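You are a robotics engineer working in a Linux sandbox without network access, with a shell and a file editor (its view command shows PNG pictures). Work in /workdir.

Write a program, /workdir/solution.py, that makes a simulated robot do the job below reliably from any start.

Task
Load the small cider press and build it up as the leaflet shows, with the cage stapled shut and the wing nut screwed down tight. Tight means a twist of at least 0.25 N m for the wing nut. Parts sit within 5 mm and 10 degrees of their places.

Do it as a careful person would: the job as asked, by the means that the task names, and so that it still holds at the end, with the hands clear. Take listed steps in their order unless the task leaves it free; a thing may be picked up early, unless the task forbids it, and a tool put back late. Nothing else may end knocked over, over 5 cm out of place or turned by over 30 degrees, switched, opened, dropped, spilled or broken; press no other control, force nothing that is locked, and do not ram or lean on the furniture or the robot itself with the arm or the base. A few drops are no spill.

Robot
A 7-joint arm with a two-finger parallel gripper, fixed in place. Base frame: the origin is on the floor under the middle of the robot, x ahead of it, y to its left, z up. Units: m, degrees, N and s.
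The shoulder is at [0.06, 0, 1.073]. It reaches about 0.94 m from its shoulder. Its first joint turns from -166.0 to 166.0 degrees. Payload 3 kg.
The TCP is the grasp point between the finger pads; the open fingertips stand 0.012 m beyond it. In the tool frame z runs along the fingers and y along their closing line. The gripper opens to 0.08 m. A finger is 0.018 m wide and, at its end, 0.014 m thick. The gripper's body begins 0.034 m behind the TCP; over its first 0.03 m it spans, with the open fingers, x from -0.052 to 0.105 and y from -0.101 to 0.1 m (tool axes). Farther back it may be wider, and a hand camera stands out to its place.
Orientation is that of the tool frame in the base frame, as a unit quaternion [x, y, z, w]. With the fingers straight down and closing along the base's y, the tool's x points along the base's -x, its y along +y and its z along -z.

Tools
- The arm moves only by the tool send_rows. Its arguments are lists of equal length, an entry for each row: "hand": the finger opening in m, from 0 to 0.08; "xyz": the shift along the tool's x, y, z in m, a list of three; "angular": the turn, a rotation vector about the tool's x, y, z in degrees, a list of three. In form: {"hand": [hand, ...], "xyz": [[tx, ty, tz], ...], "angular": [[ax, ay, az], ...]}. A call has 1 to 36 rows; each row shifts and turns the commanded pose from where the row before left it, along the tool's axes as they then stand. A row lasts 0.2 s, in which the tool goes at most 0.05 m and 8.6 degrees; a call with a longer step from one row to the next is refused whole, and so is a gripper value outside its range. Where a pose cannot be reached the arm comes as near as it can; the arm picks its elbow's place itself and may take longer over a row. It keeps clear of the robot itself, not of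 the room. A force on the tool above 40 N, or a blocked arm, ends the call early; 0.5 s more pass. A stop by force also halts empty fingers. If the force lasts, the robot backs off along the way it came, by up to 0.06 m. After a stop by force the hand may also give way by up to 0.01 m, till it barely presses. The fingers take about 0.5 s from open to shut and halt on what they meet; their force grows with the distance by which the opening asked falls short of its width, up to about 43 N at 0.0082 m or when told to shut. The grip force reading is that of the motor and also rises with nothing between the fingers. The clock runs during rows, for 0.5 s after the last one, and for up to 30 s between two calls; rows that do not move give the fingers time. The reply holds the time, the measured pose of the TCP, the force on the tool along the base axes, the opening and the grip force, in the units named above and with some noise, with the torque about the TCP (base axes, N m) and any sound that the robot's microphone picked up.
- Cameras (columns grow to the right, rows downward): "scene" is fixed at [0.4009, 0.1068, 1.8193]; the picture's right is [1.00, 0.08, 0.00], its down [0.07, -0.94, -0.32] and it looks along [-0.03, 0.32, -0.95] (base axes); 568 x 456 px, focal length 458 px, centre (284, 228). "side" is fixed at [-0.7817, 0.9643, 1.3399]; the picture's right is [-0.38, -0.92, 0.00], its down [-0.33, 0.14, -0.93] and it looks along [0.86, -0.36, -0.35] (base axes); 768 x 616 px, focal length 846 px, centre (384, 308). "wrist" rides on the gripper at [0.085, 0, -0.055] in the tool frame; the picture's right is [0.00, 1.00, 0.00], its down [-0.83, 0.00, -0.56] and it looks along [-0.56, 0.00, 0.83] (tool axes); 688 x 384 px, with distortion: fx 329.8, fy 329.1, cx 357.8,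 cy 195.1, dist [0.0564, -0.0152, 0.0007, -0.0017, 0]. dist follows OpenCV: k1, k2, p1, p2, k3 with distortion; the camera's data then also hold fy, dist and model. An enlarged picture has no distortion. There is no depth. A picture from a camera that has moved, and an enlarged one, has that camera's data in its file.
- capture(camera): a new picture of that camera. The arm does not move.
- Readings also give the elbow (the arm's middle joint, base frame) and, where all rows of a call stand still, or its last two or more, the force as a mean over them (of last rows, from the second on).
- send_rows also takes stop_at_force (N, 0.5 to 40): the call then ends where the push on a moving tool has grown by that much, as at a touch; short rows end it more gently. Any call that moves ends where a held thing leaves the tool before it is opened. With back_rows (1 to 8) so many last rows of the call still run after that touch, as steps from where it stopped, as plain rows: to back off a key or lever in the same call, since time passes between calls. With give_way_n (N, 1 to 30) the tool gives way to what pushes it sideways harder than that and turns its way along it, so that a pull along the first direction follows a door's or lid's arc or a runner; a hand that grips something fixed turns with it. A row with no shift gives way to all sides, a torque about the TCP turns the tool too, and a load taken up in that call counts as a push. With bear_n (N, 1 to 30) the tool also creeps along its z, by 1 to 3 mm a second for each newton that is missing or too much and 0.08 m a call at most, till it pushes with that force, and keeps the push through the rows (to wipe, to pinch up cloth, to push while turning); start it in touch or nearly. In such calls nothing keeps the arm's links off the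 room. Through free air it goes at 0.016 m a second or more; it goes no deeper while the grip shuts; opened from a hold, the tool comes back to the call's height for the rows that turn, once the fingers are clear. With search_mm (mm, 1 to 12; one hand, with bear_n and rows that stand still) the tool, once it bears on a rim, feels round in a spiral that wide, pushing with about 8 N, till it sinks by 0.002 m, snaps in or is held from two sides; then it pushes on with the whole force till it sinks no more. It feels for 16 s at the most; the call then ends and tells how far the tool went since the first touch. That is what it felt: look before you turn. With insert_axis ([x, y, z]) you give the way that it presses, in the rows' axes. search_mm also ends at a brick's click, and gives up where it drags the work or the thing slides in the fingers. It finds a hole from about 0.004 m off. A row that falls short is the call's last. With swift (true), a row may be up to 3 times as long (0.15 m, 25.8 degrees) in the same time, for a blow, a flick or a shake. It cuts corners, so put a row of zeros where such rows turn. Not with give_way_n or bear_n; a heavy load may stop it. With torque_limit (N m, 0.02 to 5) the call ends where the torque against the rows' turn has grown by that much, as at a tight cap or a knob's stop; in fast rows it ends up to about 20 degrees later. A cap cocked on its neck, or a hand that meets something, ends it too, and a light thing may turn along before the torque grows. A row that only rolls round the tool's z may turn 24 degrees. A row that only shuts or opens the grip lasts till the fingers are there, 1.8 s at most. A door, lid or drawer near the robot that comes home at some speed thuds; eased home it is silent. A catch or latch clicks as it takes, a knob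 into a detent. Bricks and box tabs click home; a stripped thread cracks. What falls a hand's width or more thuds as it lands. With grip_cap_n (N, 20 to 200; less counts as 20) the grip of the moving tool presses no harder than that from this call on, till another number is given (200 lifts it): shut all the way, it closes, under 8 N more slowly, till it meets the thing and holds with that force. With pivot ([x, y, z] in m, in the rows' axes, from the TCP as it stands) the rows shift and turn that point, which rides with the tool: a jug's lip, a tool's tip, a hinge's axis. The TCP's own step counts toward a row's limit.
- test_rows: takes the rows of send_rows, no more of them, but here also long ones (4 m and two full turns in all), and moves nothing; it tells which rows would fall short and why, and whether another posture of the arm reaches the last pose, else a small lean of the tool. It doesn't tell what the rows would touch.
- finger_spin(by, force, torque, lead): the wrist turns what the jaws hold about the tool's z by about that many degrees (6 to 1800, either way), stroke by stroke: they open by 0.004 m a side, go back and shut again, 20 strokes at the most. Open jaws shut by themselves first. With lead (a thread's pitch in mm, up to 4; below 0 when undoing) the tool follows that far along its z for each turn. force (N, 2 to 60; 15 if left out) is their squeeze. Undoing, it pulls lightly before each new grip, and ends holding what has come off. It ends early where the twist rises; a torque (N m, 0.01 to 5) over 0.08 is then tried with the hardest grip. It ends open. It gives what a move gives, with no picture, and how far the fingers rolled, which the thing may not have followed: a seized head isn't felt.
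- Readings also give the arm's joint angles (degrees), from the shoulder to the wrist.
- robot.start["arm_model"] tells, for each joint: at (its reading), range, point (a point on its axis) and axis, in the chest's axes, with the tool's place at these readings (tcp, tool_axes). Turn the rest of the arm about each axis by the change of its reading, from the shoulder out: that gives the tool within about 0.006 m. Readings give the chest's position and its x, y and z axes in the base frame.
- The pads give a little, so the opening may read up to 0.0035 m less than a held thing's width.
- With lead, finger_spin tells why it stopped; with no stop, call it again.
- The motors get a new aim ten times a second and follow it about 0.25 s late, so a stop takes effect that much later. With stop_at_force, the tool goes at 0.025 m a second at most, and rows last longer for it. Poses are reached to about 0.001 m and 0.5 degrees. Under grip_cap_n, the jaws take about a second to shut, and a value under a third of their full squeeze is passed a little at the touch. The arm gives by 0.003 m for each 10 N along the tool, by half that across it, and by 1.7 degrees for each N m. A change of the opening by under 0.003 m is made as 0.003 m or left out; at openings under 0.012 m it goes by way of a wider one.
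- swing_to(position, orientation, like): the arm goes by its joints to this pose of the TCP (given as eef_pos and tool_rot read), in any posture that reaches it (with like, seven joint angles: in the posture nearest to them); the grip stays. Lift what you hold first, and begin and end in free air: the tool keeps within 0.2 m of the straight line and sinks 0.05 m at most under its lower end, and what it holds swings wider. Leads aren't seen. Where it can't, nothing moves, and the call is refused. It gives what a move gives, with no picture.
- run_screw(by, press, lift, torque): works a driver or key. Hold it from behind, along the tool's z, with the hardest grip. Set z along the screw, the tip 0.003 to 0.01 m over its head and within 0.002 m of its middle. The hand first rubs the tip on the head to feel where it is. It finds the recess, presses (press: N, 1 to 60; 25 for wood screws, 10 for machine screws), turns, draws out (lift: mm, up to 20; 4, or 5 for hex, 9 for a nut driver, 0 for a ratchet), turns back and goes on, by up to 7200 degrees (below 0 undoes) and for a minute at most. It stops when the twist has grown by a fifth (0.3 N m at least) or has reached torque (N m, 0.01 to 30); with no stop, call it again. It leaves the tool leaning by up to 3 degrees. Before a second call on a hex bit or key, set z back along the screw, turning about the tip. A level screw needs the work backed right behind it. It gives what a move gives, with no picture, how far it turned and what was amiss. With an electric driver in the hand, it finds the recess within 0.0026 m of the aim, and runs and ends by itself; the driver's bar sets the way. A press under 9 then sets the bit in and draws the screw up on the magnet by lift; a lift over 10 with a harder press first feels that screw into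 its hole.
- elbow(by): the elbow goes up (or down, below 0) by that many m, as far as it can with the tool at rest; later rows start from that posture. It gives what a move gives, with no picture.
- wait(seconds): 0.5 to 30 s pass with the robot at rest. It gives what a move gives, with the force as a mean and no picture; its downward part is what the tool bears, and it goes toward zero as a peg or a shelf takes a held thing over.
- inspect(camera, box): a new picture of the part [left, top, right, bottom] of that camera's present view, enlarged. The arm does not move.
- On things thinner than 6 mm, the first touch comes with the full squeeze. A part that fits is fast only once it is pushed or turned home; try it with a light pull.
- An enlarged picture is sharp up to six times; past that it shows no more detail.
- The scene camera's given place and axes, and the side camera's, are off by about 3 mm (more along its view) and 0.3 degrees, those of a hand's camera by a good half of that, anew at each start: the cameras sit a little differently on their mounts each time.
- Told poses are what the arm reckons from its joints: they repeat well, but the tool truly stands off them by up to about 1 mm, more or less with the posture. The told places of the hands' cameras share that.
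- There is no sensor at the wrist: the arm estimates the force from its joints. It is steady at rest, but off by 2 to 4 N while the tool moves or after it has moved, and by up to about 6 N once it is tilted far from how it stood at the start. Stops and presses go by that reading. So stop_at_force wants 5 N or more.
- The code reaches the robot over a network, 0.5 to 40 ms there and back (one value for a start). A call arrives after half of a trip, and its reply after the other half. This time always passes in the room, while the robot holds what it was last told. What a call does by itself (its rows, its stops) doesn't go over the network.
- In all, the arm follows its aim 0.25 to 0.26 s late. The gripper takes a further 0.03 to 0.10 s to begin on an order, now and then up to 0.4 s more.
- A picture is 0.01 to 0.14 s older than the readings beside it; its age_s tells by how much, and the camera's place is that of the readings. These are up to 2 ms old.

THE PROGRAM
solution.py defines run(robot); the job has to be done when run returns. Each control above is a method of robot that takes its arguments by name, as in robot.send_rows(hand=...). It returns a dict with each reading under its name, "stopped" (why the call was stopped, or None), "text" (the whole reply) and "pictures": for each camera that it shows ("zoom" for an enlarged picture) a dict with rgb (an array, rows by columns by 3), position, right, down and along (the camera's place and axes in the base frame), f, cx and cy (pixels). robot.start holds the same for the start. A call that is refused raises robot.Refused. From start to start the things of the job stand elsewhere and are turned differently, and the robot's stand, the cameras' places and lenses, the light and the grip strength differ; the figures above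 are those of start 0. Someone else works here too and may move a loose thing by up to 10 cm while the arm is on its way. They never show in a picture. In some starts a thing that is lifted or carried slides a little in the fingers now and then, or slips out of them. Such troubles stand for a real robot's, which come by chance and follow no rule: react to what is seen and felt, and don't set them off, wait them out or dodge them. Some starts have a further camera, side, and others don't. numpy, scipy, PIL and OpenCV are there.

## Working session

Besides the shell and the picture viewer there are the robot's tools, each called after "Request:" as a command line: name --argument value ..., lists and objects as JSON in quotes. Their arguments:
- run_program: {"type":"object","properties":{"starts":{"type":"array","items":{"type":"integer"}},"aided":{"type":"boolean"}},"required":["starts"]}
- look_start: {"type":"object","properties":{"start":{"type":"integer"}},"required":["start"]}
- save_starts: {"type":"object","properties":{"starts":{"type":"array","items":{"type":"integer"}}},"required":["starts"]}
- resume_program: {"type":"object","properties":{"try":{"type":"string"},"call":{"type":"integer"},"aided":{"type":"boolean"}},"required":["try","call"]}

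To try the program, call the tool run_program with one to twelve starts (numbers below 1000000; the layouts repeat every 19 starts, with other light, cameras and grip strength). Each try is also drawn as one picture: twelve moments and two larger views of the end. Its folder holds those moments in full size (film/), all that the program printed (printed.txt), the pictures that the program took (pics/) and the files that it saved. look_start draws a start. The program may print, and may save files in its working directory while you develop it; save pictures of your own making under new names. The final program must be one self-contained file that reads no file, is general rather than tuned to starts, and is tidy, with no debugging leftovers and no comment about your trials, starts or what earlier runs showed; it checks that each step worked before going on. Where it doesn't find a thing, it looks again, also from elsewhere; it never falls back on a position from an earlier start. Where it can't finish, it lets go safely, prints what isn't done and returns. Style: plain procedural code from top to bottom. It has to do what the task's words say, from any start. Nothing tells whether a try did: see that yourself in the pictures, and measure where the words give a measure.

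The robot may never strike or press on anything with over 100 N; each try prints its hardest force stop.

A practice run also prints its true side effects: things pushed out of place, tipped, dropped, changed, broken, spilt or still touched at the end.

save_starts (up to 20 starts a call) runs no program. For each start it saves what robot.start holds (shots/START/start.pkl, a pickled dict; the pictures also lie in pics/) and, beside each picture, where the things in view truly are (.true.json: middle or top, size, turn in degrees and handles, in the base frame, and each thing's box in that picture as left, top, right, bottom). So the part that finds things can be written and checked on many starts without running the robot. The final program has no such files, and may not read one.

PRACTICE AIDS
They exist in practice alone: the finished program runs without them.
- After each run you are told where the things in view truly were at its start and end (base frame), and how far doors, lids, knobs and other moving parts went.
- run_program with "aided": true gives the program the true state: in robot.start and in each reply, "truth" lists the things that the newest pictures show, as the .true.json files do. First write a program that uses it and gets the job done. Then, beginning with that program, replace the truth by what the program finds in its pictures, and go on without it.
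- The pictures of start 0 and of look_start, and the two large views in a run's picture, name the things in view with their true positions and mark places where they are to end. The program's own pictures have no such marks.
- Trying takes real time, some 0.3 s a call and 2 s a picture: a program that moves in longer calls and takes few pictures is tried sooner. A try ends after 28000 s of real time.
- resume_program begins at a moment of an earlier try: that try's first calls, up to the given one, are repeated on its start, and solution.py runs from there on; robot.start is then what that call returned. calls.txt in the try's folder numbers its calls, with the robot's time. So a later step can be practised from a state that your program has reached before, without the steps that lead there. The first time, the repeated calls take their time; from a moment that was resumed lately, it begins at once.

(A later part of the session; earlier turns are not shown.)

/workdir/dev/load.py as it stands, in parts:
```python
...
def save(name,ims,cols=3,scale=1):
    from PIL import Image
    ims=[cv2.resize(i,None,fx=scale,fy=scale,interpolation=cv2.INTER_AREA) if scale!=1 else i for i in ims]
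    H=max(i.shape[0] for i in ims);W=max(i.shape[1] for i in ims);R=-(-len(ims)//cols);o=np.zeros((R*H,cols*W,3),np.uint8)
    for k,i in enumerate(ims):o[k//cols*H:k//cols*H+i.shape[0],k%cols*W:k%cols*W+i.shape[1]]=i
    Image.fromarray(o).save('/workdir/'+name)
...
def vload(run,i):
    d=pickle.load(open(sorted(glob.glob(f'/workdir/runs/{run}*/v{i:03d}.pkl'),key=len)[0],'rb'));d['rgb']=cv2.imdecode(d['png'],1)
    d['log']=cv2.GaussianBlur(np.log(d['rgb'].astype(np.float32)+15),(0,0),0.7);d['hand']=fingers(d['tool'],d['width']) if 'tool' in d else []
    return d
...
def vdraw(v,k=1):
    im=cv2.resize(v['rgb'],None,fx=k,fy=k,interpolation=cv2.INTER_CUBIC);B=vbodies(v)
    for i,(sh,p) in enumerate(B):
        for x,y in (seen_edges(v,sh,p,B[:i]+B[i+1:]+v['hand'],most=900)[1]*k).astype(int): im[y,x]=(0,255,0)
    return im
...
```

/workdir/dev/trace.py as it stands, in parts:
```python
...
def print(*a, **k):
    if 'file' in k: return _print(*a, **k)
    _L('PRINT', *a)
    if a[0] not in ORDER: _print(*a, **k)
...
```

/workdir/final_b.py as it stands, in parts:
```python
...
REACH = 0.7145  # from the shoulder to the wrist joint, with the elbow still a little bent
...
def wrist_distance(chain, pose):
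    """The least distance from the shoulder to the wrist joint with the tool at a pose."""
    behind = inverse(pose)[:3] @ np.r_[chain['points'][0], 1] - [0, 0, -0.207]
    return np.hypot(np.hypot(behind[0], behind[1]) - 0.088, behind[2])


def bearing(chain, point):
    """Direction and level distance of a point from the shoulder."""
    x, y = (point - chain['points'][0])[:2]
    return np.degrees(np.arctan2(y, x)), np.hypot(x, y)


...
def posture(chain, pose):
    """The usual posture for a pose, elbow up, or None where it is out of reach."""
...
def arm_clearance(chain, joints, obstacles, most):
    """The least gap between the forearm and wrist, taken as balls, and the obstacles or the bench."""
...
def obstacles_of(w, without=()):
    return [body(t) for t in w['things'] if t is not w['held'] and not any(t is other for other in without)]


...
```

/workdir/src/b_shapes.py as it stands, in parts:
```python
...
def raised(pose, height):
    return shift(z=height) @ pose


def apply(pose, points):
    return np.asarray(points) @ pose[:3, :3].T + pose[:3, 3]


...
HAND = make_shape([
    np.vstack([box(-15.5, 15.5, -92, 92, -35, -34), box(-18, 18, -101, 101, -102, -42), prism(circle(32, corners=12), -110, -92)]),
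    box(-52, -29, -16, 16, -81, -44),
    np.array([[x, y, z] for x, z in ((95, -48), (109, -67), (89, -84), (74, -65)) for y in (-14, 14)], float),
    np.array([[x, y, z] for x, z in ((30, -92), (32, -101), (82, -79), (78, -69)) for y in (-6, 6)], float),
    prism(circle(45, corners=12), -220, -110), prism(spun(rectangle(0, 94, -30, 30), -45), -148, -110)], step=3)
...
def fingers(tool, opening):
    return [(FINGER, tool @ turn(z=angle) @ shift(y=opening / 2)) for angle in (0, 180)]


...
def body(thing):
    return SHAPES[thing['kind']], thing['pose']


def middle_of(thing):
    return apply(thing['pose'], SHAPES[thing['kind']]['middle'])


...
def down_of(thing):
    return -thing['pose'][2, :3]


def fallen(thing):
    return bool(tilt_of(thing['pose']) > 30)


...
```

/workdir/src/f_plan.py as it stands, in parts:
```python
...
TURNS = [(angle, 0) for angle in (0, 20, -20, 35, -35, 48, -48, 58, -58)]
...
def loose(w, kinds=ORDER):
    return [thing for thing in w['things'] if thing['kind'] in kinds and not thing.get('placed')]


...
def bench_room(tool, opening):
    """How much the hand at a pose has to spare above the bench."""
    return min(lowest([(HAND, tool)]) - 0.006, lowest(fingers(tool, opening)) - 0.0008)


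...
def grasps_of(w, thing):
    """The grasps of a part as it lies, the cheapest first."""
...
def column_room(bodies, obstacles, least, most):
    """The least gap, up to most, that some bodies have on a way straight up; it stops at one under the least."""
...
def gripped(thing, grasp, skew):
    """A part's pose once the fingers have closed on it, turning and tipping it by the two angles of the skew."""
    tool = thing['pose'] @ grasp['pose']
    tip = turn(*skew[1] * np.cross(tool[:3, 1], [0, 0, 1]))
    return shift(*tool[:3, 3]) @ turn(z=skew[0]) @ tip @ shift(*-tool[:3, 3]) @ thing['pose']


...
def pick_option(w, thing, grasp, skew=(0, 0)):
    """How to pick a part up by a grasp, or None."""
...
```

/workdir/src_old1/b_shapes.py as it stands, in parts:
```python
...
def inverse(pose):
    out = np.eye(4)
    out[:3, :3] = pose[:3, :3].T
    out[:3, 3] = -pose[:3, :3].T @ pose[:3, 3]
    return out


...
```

```bash
cd /workdir && cat src/c_arm.py | sed -n 95,373p
```

```text
    roll = wrap(225 + azimuth - twist_and_lean(pose)[0]) - 45
    for seed in [roll] + ([roll - 360 * np.sign(roll + 45)] if abs(roll + 45) > 150 else []):
        joints = solve_joints(chain, pose, np.array([azimuth, 35, 0, 90, 0, 55, seed]), swivel=0.2)
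        if joints is not None and elbow_aside(chain, joints) < 0.08:
            return joints
    return None


def arm_clearance(chain, joints, obstacles, most):
    """The least gap between the forearm and wrist, taken as balls, and the obstacles or the bench."""
    _, points, axes = forward(chain, joints)
    balls = np.vstack([points[4] + FOREARM[:, :2] @ [-axes[4], axes[5]], points[6] - np.outer([0.09, 0.145], axes[6])])
    radii = np.r_[FOREARM[:, 2], 0.052, 0.054]
    for shape, pose in obstacles:
        local = apply(inverse(pose), balls)
        for ball, radius in zip(local, radii):
            if np.linalg.norm(ball - shape['middle']) < shape['radius'] + radius + most:
                nearest = np.linalg.norm(ball - shape['probes'], axis=1).min()
                if shape['radius'] > 0.2:
                    nearest = min(nearest, gap_to_points(shape, ball[None], 0.1))
                most = min(most, nearest - radius)
    return min(most, (balls[:, 2] - radii).min() - BENCH)


def send(w, poses, opening=None, **options):
    """Send one row for each pose. Returns False if the call was stopped."""
    if opening is not None:
        w['opening'] = float(np.clip(opening, 0, 0.08))
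    for first in range(0, len(poses), 36):
        rows = poses[first:first + 36]
        steps = [inverse(a) @ b for a, b in zip([w['aim']] + rows, rows)]
        read_arm(w, w['robot'].send_rows(hand=[w['opening']] * len(steps), xyz=[s[:3, 3].tolist() for s in steps],
                                         angular=[rotation_of(s).tolist() for s in steps], **options))
        distance, angle = apart(rows[-1], w['tool'])
        if w['stopped'] or distance > 0.012 or angle > 4:
            w['aim'] = w['tool']
            return False
        w['aim'] = rows[-1]
        if 'leant on' in w['said']:
            w['stopped'] = 'the arm touched something'
            return False
    return True


def move(w, poses, step=0.04, opening=None, **options):
    """Go through the poses in rows of at most this length (one, or one for each pose). Returns False if stopped on the way."""
    poses = [w['aim']] + list(poses)
    distances, angles = np.transpose(list(map(apart, poses, poses[1:])))
    lengths = np.maximum(distances / step, angles / np.minimum(8, 1 + 250 * step))
    rows, done = [], 0
    for i in range(1, len(poses)):
        bends = i == len(poses) - 1 or unit(poses[i][:3, 3] - poses[i - 1][:3, 3]) @ unit(poses[i + 1][:3, 3] - poses[i][:3, 3]) < 0.95
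        if bends:
            marks = np.r_[0, np.cumsum(lengths[done:i])] + 1e-9 * np.arange(i - done + 1)
            count = max(1, int(np.ceil(marks[-1] - 1e-6)))
            for place in np.interp(np.arange(1, count + 1) * marks[-1] / count, marks, np.arange(done, i + 1)):
                k = min(int(place), i - 1)
                rows.append(between(poses[k], poses[k + 1], place - k))
            done = i
    return send(w, rows, opening, **options)


def settle(w):
    """In free air, take up what is left between the pose aimed at and the one reached."""
    goal = w['aim']
    for _ in range(2):
        distance, angle = apart(goal, w['tool'])
        if distance < 0.0006 and angle < 0.45:
            break
        w['aim'] = between(goal, w['tool'], 0.8)
        if not send(w, [goal, goal], stop_at_force=8):
            break


def set_fingers(w, opening, **options):
    send(w, [w['aim']], opening, **options)


def obstacles_of(w, without=()):
    return [body(t) for t in w['things'] if t is not w['held'] and not any(t is other for other in without)]


def carried(w, tool):
    """The gripper and what it holds, with the tool at a pose."""
    bodies = gripper(tool, max(w['width'], w['opening']))
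    if w['held']:
        bodies.append((SHAPES[w['held']['kind']], tool @ w['held']['in_hand']))
    return bodies


# ---------------------------------------------------------------- finding a way

PER_DEGREE = 0.004  # a state is the tool's point, yaw and lean, the angles counted as this many m a degree


def state_of(chain, pose, joints):
    """The state of a pose. Its yaw is not wrapped, so that it tells how the last joint stands."""
    yaw, lean = twist_and_lean(pose)
    near = 180 + bearing(chain, pose[:3, 3])[0] - joints[6]
    return np.r_[pose[:3, 3], np.r_[near + wrap(yaw - near), lean[:2]] * PER_DEGREE]


def pose_of(state):
    return shift(*state[:3]) @ turn(z=state[3] / PER_DEGREE) @ turn(*state[4:] / PER_DEGREE) @ turn(x=180)


def room_at(w, pose, obstacles):
    bodies = carried(w, pose)
    return min(clearance(bodies, obstacles), lowest(bodies), bearing(w['chain'], pose[:3, 3])[1] - 0.3)


def joints_at(w, state, obstacles, joints=None):
    """Joint angles that reach a state with the arm clear, or None."""
    chain, azimuth = w['chain'], bearing(w['chain'], state[:3])[0]
    if joints is None:
        joints = np.array([azimuth, 35, 0, 90, 0, 55, 180 + azimuth - state[3] / PER_DEGREE])
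    joints = solve_joints(chain, pose_of(state), joints, swivel=0.4)
    return joints if joints is not None and arm_clearance(chain, joints, obstacles, 0.005) >= 0.004 else None


def leg_between(w, a, b, obstacles, needed):
    """The (pose, room) pairs along a straight line between two (state, joints), or else the state at which it is blocked."""
    (start, joints), (end, last_joints) = a, b
    length, done, states, rooms = np.linalg.norm(end - start), 0.0, [], [0.008]
    while done < length:
        done = min(length, done + max(0.008, 1.6 * rooms[-1]))
        states.append(start + (end - start) * done / length)
        rooms.append(room_at(w, pose_of(states[-1]), obstacles))
        if rooms[-1] < needed(states[-1]):
            return None, states[-1]
    for state in states:
        joints = joints_at(w, state, obstacles, joints)
        if joints is None:
            return None, state
    if abs(joints[6] - last_joints[6]) > 90:
        return None, (start + end) / 2
    return list(zip(map(pose_of, states), rooms[1:])), None


def passing(points, point):
    """For each two points, how near the line between them comes to a third."""
    lines, offsets = points - points[:, None], (point - points)[:, None]
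    shares = np.clip((lines * offsets).sum(2) / ((lines ** 2).sum(2) + 1e-12), 0, 1)
    return np.linalg.norm(offsets - shares[..., None] * lines, axis=2)


def states_round_press(w, start, end):
    """States for carrying a part low: on rings round the press, and just outside it before the end."""
    press = w['press']['pose']
    middle = apply(pose_of(end) @ w['held']['in_hand'], SHAPES[w['held']['kind']]['middle'])
    first, last = bearing_from(press, start), bearing_from(press, middle)
    states = [end + np.r_[distance * turn(z=last)[:2, 0], 0.004, 0, 0, 0] for distance in (0.05, 0.1, 0.15)]
    for sweep in {wrap(last - first), (last - first) % 360, -((first - last) % 360)}:
        shares = np.linspace(0, 1, int(abs(sweep) / 45) + 2) if abs(sweep) < 250 else []
        for share, radius, z in product(shares, (0.14, 0.21), end[2] + np.array([0.005, 0.06])):
            states.append(np.r_[press[:2, 3] + radius * turn(z=first + share * sweep)[:2, 0], z, (start + share * (end - start))[3:]])
    return states


def via_states(w, nodes, attempt, keep_low):
    """States that a way may pass: at first in rows above the straight line, then scattered about those known to be free."""
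    chain, start, end = w['chain'], nodes[0][0], nodes[1][0]
    low, high = sorted((start[2], end[2]))
    if attempt == 0:
        heights = np.unique(np.r_[np.arange(high, low - 0.001, -0.035), np.arange(high, high + (0.11 if keep_low else 0.2), 0.035)])
        shares = np.linspace(0, 1, int(np.clip(np.linalg.norm(end - start) / 0.13, 2, 7)) + 1)
        states = [(start + share * (end - start)) * [1, 1, 0, 1, 1, 1] + [0, 0, z, 0, 0, 0] for share in shares for z in heights]
        states = np.array(states + (states_round_press(w, start, end) if keep_low else []))
        pulls = np.zeros(len(states))
    else:
        chance = np.random.default_rng(attempt)
        states = np.array([nodes[i][0] for i in chance.integers(len(nodes), size=50)])
        states += chance.normal([0, 0, 0.015, 0, 0, 0], [0.025, 0.025, 0.025, 0.06, 0.01, 0.03], states.shape)
        pulls = chance.uniform(0, 0.06, len(states))
    for state, pull in zip(states, pulls):
        azimuth, radius = bearing(chain, state[:3])
        wanted = max(radius - pull, min(0.42, bearing(chain, start[:3])[1], bearing(chain, end[:3])[1]))
        state[:2] += (wanted - radius) * turn(z=azimuth)[:2, 0]
    return states


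def find_way(w, goal, goal_joints, keep_low=False):
    """A short and low way to the goal, as (pose, room) pairs, or None.

    The best way through a net of states is tried leg by leg, and those near a
    block are shunned. Above its ends a way may be as narrow as it is there.
    """
    chain, obstacles = w['chain'], obstacles_of(w)
    nodes = [(state_of(chain, pose, joints), joints) for pose, joints in ((w['aim'], w['joints']), (goal, goal_joints))]
    columns = [[room_at(w, raised(pose, height), obstacles) for height in np.arange(0, 0.1, 0.015)] for pose in (w['aim'], goal)]
    ends = [(state, min(rooms[0], max(min(rooms), 0.003)) - 0.0015) for (state, _), rooms in zip(nodes, columns)]
    legs = {}

    def needed(state):
        return min(0.016, *(room + 0.25 * np.linalg.norm(np.delete(state - end, 2)) for end, room in ends))

    for attempt in range(2 if keep_low else 7):
        for state in via_states(w, nodes, attempt, keep_low):
            joints = joints_at(w, state, obstacles) if room_at(w, pose_of(state), obstacles) >= needed(state) else None
            if joints is not None:
                nodes.append((state, joints))
        states = np.array([state for state, _ in nodes])
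        lengths, heights = np.linalg.norm(states - states[:, None], axis=2), (states[:, 2] + states[:, 2:3]) / 2 - states[:, 2].min()
        plain = 0.02 + lengths * (1 + (15 if keep_low else 4) * heights * bool(w['held']) + (1 + attempt) * lengths)
        if keep_low:
            radii = np.linalg.norm(states[:, :2] - w['press']['pose'][:2, 3], axis=1).clip(0, 0.1)
            plain += 10 * (passing(states[:, :2], w['press']['pose'][:2, 3]) < 0.8 * np.minimum(radii, radii[:, None]))
        costs = plain + 0.1 * sum(passing(states, block) < 0.025 for _, block in legs.values() if block is not None)
        for _ in range(80):
            for pair, (_, block) in legs.items():
                costs[pair] = plain[pair] if block is None else np.inf
            before, route = dijkstra(costs, indices=0, return_predecessors=True)[1], [1]
            if before[1] < 0:
                break
            while route[0]:
                route.insert(0, before[route[0]])
            for pair in zip(route, route[1:]):
                if pair not in legs:
                    legs[pair] = leg_between(w, nodes[pair[0]], nodes[pair[1]], obstacles, needed)
                if legs[pair][1] is not None:
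                    costs += 0.1 * (passing(states, legs[pair][1]) < 0.025)
                    break
            else:
                return [step for pair in zip(route, route[1:]) for step in legs[pair][0]]
    return None


def set_elbow(w):
    """Bring the elbow, which drifts as the tool moves, back to its usual place. Small swings keep the tool where it is."""
    chain, aim, first = w['chain'], w['aim'], w['joints']
    usual = posture(chain, aim)
    if usual is None or np.linalg.norm(forward(chain, usual)[1] - forward(chain, first)[1], axis=1)[3:5] @ [0.25, 1] < 0.012:
        return
    for share in np.linspace(0, 1, int(np.abs(usual - first).max() / 12) + 2)[1:]:
        like = solve_joints(chain, aim, first + share * (usual - first))
        if like is None or np.abs(like - w['joints']).max() > 25 or w['stopped']:
            return
        try:
            read_arm(w, w['robot'].swing_to(position=aim[:3, 3].tolist(), like=like.tolist(),
                                            orientation=Rotation.from_matrix(aim[:3, :3]).as_quat().tolist()))
        except w['robot'].Refused:
            return
        w['aim'] = w['tool'] if w['stopped'] else aim


def safe_stretch(w, way):
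    """How many steps of a way the arm can take before its drifting elbow has to be brought back."""
    chain, joints, obstacles = w['chain'], w['joints'], obstacles_of(w)
    for count, (pose, _) in enumerate(way):
        joints = solve_joints(chain, pose, joints, swivel=0.95)
        if count and (joints is None or elbow_aside(chain, joints) > 0.12):
            return count
        if joints is None:
            return 1
        room = arm_clearance(chain, joints, obstacles, 0.015)
        usual = posture(chain, pose) if room < 0.015 else None
        if usual is not None and arm_clearance(chain, usual, obstacles, 0.02) > room + 0.004:
            return max(1, count)
    return len(way)


def travel(w, goal):
    """Go to a pose round everything, slowly where there is little room. Returns False if it doesn't get there."""
    goal_joints = posture(w['chain'], goal)
    for _ in range(0 if goal_joints is None else 3):
        way, arrived = (w['held'] and find_way(w, goal, goal_joints, True)) or find_way(w, goal, goal_joints), True
        if way is None:
            return False
        while way and arrived:
            count = safe_stretch(w, way)
            poses, rooms = zip(*way[:count])
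            way, arrived = way[count:], move(w, poses, np.clip(2.2 * np.array(rooms), 0.008, 0.028 if w['held'] else 0.045))
            if not w['stopped']:
                set_elbow(w)
            if w['stopped']:
                return False
        if arrived:
            return True
    return False
```

```bash
cd /workdir && uniq runs/070_start17/log.txt | grep -v "   \. " | grep -v "refit .* 0 \[" | grep -v "found v.* \[\]" | head -32 | cut -c1-170; cat > dev/t60.py <<'E'
exec(open('/workdir/dev/load.py').read())
ims=[vdraw(vload(r,i)) for r,i in (('070_start17',22),('070_start17',27),('070_start11',41),('070_start11',46),('070_start1/',60),('070_start1/',59)) if not r.endswith('/')]
for i in (59,60):
    d=pickle.load(open(f'/workdir/runs/070_start1/v{i:03d}.pkl','rb'));ims.append(cv2.imdecode(d['png'],1))
save('a.png',ims,3,.9)
E
python3 dev/t60.py; sed -n 1,95p src/c_arm.py
```

```text
[16 30s] refit v1 staple 0.92 [0.5 0.9 0. ] [ 0.  -0.   3.4]
[16 30s] refit v1 staple 0.88 [ 0.5 -0.7 -0. ] [ 0.  -0.  -0.7]
[29 54s] survey ['pr', 'le', 'pl', 'bu', 'bu', 'ho', 'bo', 'bo', 'ca', 'ca', 'bl', 'bl', 'nu', 'st', 'st'] mount [-2.6 -0.7  0.7] [-0.  -0.1  0. ]
[29 58s] == pick bundle [0.692, 0.256, 0.771] at [19. 30. 56.] lean 17 skew (0, 0) cost 1.6 aside [0. 0. 0.] t 40.3
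[34 68s] refit v5 bundle 0.81 [ 0.  -0.5 -0. ] [ 0.  0. -0.]
[36 71s] refit v6 bundle 0.75 [ 0.  -0.1 -0. ] [ 0.   0.  -0.2]
[42 78s] hold v7 True [-0.4 -0.5 -0.4] [-0.  -0.5  0.8] 0.72 w 0.0454
[43 82s] LAB drop bundle row 10 of 14 from press 90 height 73
[45 85s] travel failed [32.6 44.1  4.3 83.4 16.8 56.4 71.7] [-40.   13.6 -13.3] [-0.2 -0.3  1.4]
[45 85s] lower False calls 3
[46 85s] == look round ['bundle'] t 70.2
[52 91s] refit v8 nut 0.66 [ 3.3 -5.9 -0. ] [-0.  -0.  10.2]
[52 98s] found v8 [('bundle', [0.655, 0.518, 0.763], -96, None)]
[52 102s] == pick bundle [0.339, 0.514, 0.771] at [-19.  30.  56.] lean 17 skew (0, 0) cost 1.7 aside [0. 0. 0.] t 77.3
[57 112s] refit v9 bundle 0.78 [-0.1 -0.6 -0. ] [-0.  -0.   0.2]
[59 115s] refit v10 bundle 0.72 [ 0.1  0.1 -0. ] [-0. -0. -0.]
[65 124s] hold v11 True [-0.2  0.5 -0.2] [-0.1 -0.4 -0.5] 0.68 w 0.0457
[66 127s] LAB drop bundle row 3 of 22 from press 150 height 82
[68 129s] travel failed [ 59.1  37.6   2.2  88.8 -15.5  65.3 -42.7] [-119.8   47.7  -65. ] [-6.9 -0.4 21.8]
[68 129s] lower False calls 3
[69 130s] == look round ['bundle'] t 108.3
[72 134s] found v12 [('bundle', [0.404, 0.537, 0.771], -69, None)]
[72 135s] == pick bundle [0.404, 0.537, 0.771] at [19. 30. 56.] lean 24 skew (0, 0) cost 2.0 aside [0. 0. 0.] t 111.3
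[75 141s] refit v13 bundle 0.85 [-0.9  0.2 -0. ] [ 0.   0.  -0.7]
[77 143s] refit v14 bundle 0.76 [-0.1 -0.4 -0. ] [0.  0.  0.1]
[83 153s] hold v15 True [-0.3 -0.2 -0.4] [-0.3 -0.8  0.2] 0.75 w 0.0456
[84 160s] LAB drop bundle row 17 of 28 from press 38 height 155
[85 162s]   ! send_rows {} ['heard: thud']
[86 163s] travel failed [ 47.7  36.7 -13.4  85.9  35.5  67.2  64.3] [ 32.   -0.7 -67.9] [ 0.2 -0.1 -0.2]
[86 163s] lower False calls 3
[87 164s] == look round ['bundle'] t 138.3
[90 169s] refit v16 bundle 0.73 [-2.7 15.4 -0. ] [-0.  0.  4.]

# ---------------------------------------------------------------- the arm

REACH = 0.7145  # from the shoulder to the wrist joint, with the elbow still a little bent
# The forearm as balls: how far back from the wrist joint, how far along that joint's axis, and the radius.
FOREARM = np.array([[0, 0, 66], [0, 75, 60], [70, 80, 50], [135, 65, 50], [190, 15, 64], [270, 0, 62]]) * MM


def read_arm(w, reply):
    """Take the readings of a reply into the world's state."""
    tool = shift(*reply['eef_pos'])
    tool[:3, :3] = Rotation.from_quat(reply['tool_rot']).as_matrix()
    w.update(tool=tool, joints=np.array(reply['joint angles'], float), width=reply['grip_width'],
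             force=np.array(reply.get('mean force', reply['force']), float), moment=np.array(reply['moment'], float),
             stopped=reply['stopped'], said=reply['text'])


def arm_chain(start):
    """Joint axes and tool pose in the base frame, at the readings of the start."""
    model = start['arm_model']
    chest = shift(*start['chest position'])
    chest[:3, :3] = np.array(start['chest axes']).T
    tool = shift(*model['tcp'])
    tool[:3, :3] = Rotation.from_matrix(np.array(model['tool_axes']).T).as_matrix()
    return dict(at=np.array(model['at']), limits=np.array(model['range']), points=apply(chest, model['point']),
                axes=unit(np.array(model['axis']) @ chest[:3, :3].T), tool=chest @ tool)


def forward(chain, joints):
    """Tool pose, and the point and axis of each joint, at these joint angles."""
    rotation, offset = np.eye(3), np.zeros(3)
    points, axes = np.empty((7, 3)), np.empty((7, 3))
    for i, angle in enumerate(np.radians(joints - chain['at'])):
        points[i], axes[i] = rotation @ chain['points'][i] + offset, rotation @ chain['axes'][i]
        rotation = rotation @ cv2.Rodrigues(chain['axes'][i] * angle)[0]
        offset = points[i] - rotation @ chain['points'][i]
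    moved = shift(*offset)
    moved[:3, :3] = rotation
    return moved @ chain['tool'], points, axes


def solve_joints(chain, pose, joints, swivel=0.8):
    """Joint angles near the given ones that reach a pose with some room to spare, or None."""
    if wrist_distance(chain, pose) > REACH + 0.002:
        return None
    low, high = chain['limits'].T + np.array([[6], [-6]])
    low[3] = 33
    joints, ease = np.clip(joints, low, high), np.array([1, 1, swivel, 1, 1, 1, 1])
    for _ in range(40):
        now, points, axes = forward(chain, joints)
        twist = cv2.Rodrigues(pose[:3, :3] @ now[:3, :3].T)[0].ravel()
        error = np.r_[pose[:3, 3] - now[:3, 3], 0.3 * twist]
        if np.linalg.norm(error) < 0.0005:
            return joints
        jacobian = np.vstack([np.cross(axes, now[:3, 3] - points).T, 0.3 * axes.T]) * ease
        step = jacobian.T @ np.linalg.solve(jacobian @ jacobian.T + 2e-5 * np.eye(6), error) * ease
        joints = np.clip(joints + np.degrees(step) / max(1, np.abs(step).max() / 0.35), low, high)
    return None


def wrist_distance(chain, pose):
    """The least distance from the shoulder to the wrist joint with the tool at a pose."""
    behind = inverse(pose)[:3] @ np.r_[chain['points'][0], 1] - [0, 0, -0.207]
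    return np.hypot(np.hypot(behind[0], behind[1]) - 0.088, behind[2])


def bearing(chain, point):
    """Direction and level distance of a point from the shoulder."""
    x, y = (point - chain['points'][0])[:2]
    return np.degrees(np.arctan2(y, x)), np.hypot(x, y)


def elbow_aside(chain, joints):
    """How far the elbow stands from the upright plane through the shoulder and the wrist."""
    points = forward(chain, joints)[1]
    return abs((points[3] - points[0]) @ turn(z=bearing(chain, points[4])[0])[:3, 1])


def twist_and_lean(pose):
    """Split a tool's orientation into a yaw and a lean from straight down."""
    axis = np.cross([0, 0, -1], pose[:3, 2])
    lean = unit(axis) * np.degrees(np.arccos(np.clip(-pose[2, 2], -1, 1)))
    yaw = yaw_of(turn(*-lean) @ pose)
    return yaw, turn(z=-yaw)[:3, :3] @ lean


def tool_pose(point, yaw, lean=0.0):
    """The tool at a point, its x towards yaw; a lean above 0 lifts the camera's side."""
    return shift(*point) @ turn(z=yaw) @ turn(x=180) @ turn(y=lean)


def posture(chain, pose):
    """The usual posture for a pose, elbow up, or None where it is out of reach."""
    azimuth = bearing(chain, apply(pose, [0, 0, -0.207]))[0]
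    roll = wrap(225 + azimuth - twist_and_lean(pose)[0]) - 45
```

View /workdir/a.png

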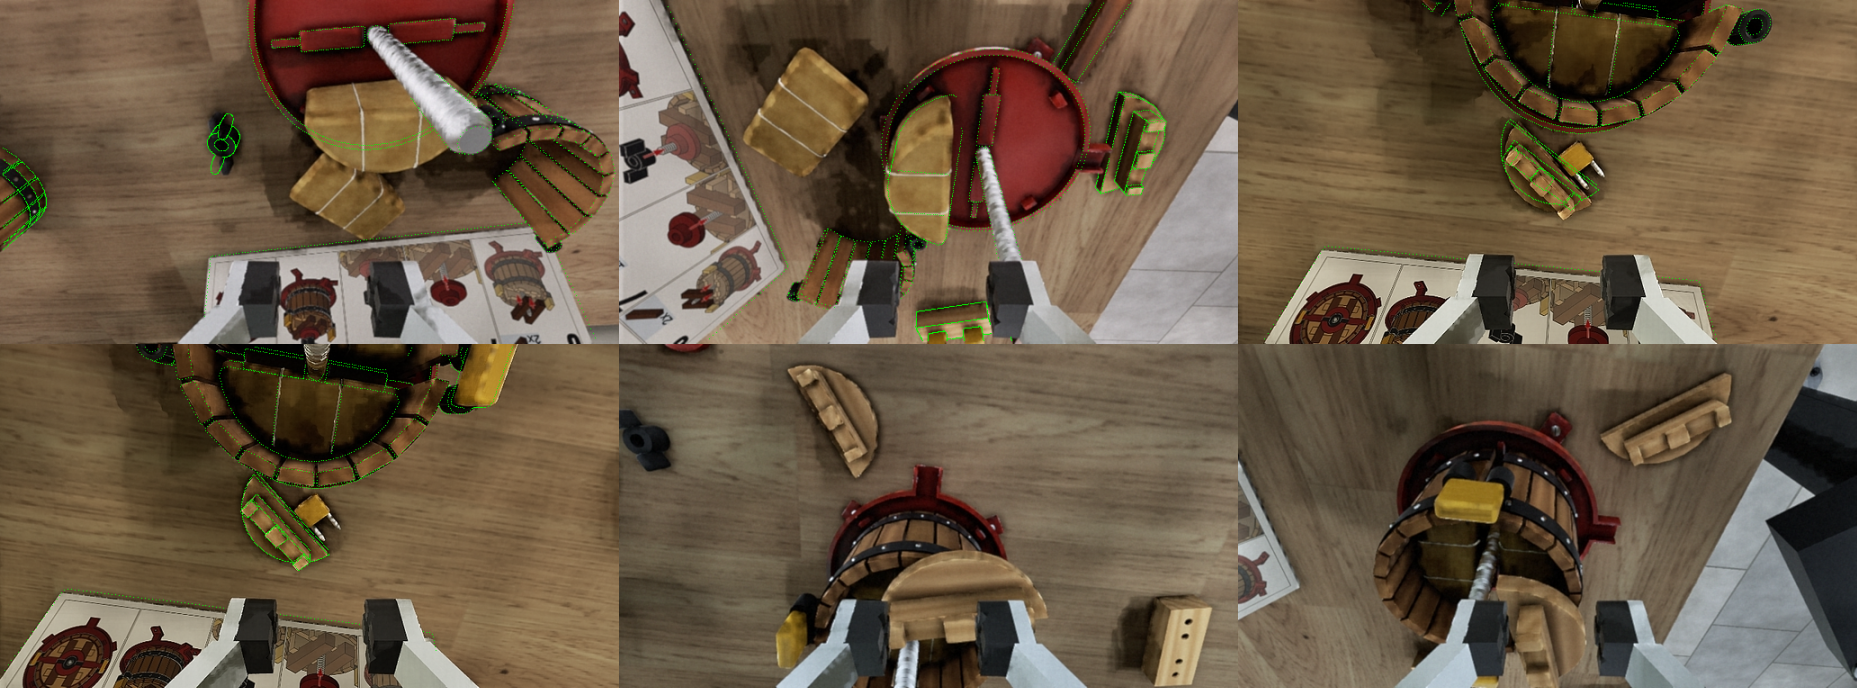

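```bash
cd /workdir && ls runs/070_start17/w*.pkl runs/070_start11/w*.pkl | tr '\n' ' '; cat dev/t51.py; cat > dev/t61.py <<'E'
exec(open('/workdir/dev/load.py').read())
import collections,time
np.set_printoptions(precision=3,suppress=True)
def why(w,thing,skews):
    C=collections.Counter();obs=obstacles_of(w,[thing])
    for skew,g in product(skews,grasps_of(w,thing)):
        tool=gripped(thing,g,skew)@g['pose']
        if max(wrist_distance(w['chain'],raised(tool,h)) for h in (0,.1))>REACH: C['reach']+=1;continue
        p=pick_option(w,thing,g,skew)
        if p: C['ok']+=1;print('  ok',skew,g['lean'],round(p['cost'],1),round(g['later'],1));continue
        hr=[t['kind'] for t in w['things'] if t is not thing and column_room([(HAND,tool)],[body(t)],.003,.009)<.003]
        if hr: C['hand '+hr[0]]+=1;continue
        fr=[t['kind'] for t in w['things'] if t is not thing and column_room(fingers(tool,g['width']+.006),[body(t)],.0006,.003)<.0006]
        if fr: C['finger '+fr[0]]+=1;continue
        j=posture(w['chain'],tool)
        if j is None: C['posture']+=1;continue
        ar=[t['kind'] for t in w['things'] if t is not thing and arm_clearance(w['chain'],j,[body(t)],.02)<.005]
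        if ar: C['arm '+ar[0]]+=1;continue
        C['bench' if bench_room(tool,g['width']+.006)<0 else 'other']+=1
    return dict(C)
if __name__=='__main__':
  for f,k in (('070_start17/w110','bundle'),('070_start17/w170','bundle'),('070_start11/w214','staple')):
    w=pickle.load(open(f'/workdir/runs/{f}.pkl','rb'));w['grasps']={}
    t=[t for t in loose(w,[k]) if fallen(t)][0]
    print(f,apply(inverse(w['press']['pose']),middle_of(t)),bearing(w['chain'],middle_of(t)),down_of(t),len(grasps_of(w,t)))
    print(why(w,t,TURNS[:5]));print(why(w,t,[(a,b) for a in (0,20,-20) for b in (8,-8,15,-15)]))
E
export OMP_NUM_THREADS=1 OPENBLAS_NUM_THREADS=1; python3 dev/t61.py
```

```text
runs/070_start11/w027.pkl runs/070_start11/w043.pkl runs/070_start11/w047.pkl runs/070_start11/w070.pkl runs/070_start11/w089.pkl runs/070_start11/w106.pkl runs/070_start11/w109.pkl runs/070_start11/w129.pkl runs/070_start11/w150.pkl runs/070_start11/w175.pkl runs/070_start11/w191.pkl runs/070_start11/w196.pkl runs/070_start11/w211.pkl runs/070_start11/w214.pkl runs/070_start11/w219.pkl runs/070_start11/w222.pkl runs/070_start11/w225.pkl runs/070_start17/w029.pkl runs/070_start17/w046.pkl runs/070_start17/w052.pkl runs/070_start17/w069.pkl runs/070_start17/w072.pkl runs/070_start17/w087.pkl runs/070_start17/w090.pkl runs/070_start17/w104.pkl runs/070_start17/w110.pkl runs/070_start17/w120.pkl runs/070_start17/w126.pkl runs/070_start17/w132.pkl runs/070_start17/w139.pkl runs/070_start17/w150.pkl runs/070_start17/w170.pkl runs/070_start17/w175.pkl runs/070_start17/w180.pkl # recovery planner for given rests
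_src=open('/workdir/dev/t38.py').read()
exec(_src.split("if __name__=='__main__':\n    import os")[0])
CASES=[('nut',(0,0,1)),('board',(0,-1,0)),('staple',(0,0,1)),('staple',UPRIGHT),('cage',(0,0,1))]
def case(n):
    rng=np.random.default_rng(n);w=world(n%19);kind,down=CASES[n%len(CASES)]
    w=built_up_to(w,kind);w.update(doubts=3,dropped=True);ts=loose(w,[kind]);i=rng.integers(len(ts));t=ts[i]
    if len(ts)>1: ts[1-i].update(pose=places_of(w,kind)[rng.integers(2)],placed=True)
    P=w['press']['pose'];a=middle_of(t)[:2];goal=apply(free_places(w,kind)[0],SHAPES[kind]['middle'])
    first=bearing_from(P,a);last=first if kind in('plate','nut') else bearing_from(P,goal);r0=np.linalg.norm(a-P[:2,3]);sh=SHAPES[kind]
    while True:
        u=rng.random()**.8;p=P[:2,3]+(r0+u*(.1-r0))*turn(z=first+u*u*wrap(last-first))[:2,0]+rng.normal(0,.01+u*.05,2)
        t['pose']=shift(*p,BENCH)@turn(z=rng.uniform(0,360))@resting(kind,down)
        if np.linalg.norm(p-P[:2,3])>.1 and clearance([(sh,raised(t['pose'],.001))],obstacles_of(w,[t]))>0 and apply(inverse(P),[*p,0])[1]>-.22:break
    return w,t,rng
if __name__=='__main__':
    R=Pool(2).map(one,range(int(sys.argv[1])),1)
    for r in sorted(R,key=lambda r:r[2].split()[1:3]): print('ok  ' if r[0] else 'FAIL',r[2])
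070_start17/w110 [0.048 0.13  0.023] (np.float64(41.04458553945174), np.float64(0.7897321274309943)) [ 0.  1. -0.] 116
{'reach': 270, 'posture': 12, 'arm press': 31, 'hand press': 191, 'finger press': 74, 'hand nut': 2}
  ok (0, 8) -9 4.9 10.0
  ok (0, 8) -17 4.6 10.0
  ok (0, 8) -17 5.7 10.0
  ok (0, 15) -17 6.4 10.0
  ok (0, 15) -24 6.6 10.0
  ok (0, 15) -24 6.7 10.0
  ok (0, 15) -31 7.7 10.0
  ok (0, 15) -31 7.6 10.0
  ok (0, 15) -38 8.4 10.0
  ok (0, -15) 31 6.8 10.0
  ok (0, -15) 38 7.6 10.0
{'reach': 687, 'posture': 22, 'finger press': 122, 'hand press': 510, 'ok': 11, 'arm press': 19, 'other': 5, 'bench': 2, 'hand nut': 14}
070_start17/w170 [0.021 0.149 0.023] (np.float64(43.017205502812146), np.float64(0.8076122563696585)) [ 0.  1. -0.] 116
{'hand press': 147, 'reach': 357, 'hand bundle': 44, 'arm press': 19, 'posture': 12, 'hand nut': 1}
{'reach': 814, 'hand press': 447, 'hand bundle': 63, 'posture': 29, 'hand nut': 11, 'arm press': 21, 'hand cage': 3, 'bench': 2, 'other': 2}
070_start11/w214 [-0.022  0.127  0.005] (np.float64(53.79423103746607), np.float64(0.7433591765970672)) [ 1. -0. -0.] 18
{'hand press': 60, 'reach': 23, 'hand cage': 2, 'hand bundle': 3, 'finger board': 2}
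{'hand press': 135, 'finger board': 3, 'reach': 61, 'hand board': 5, 'hand bundle': 10, 'hand cage': 2}
```

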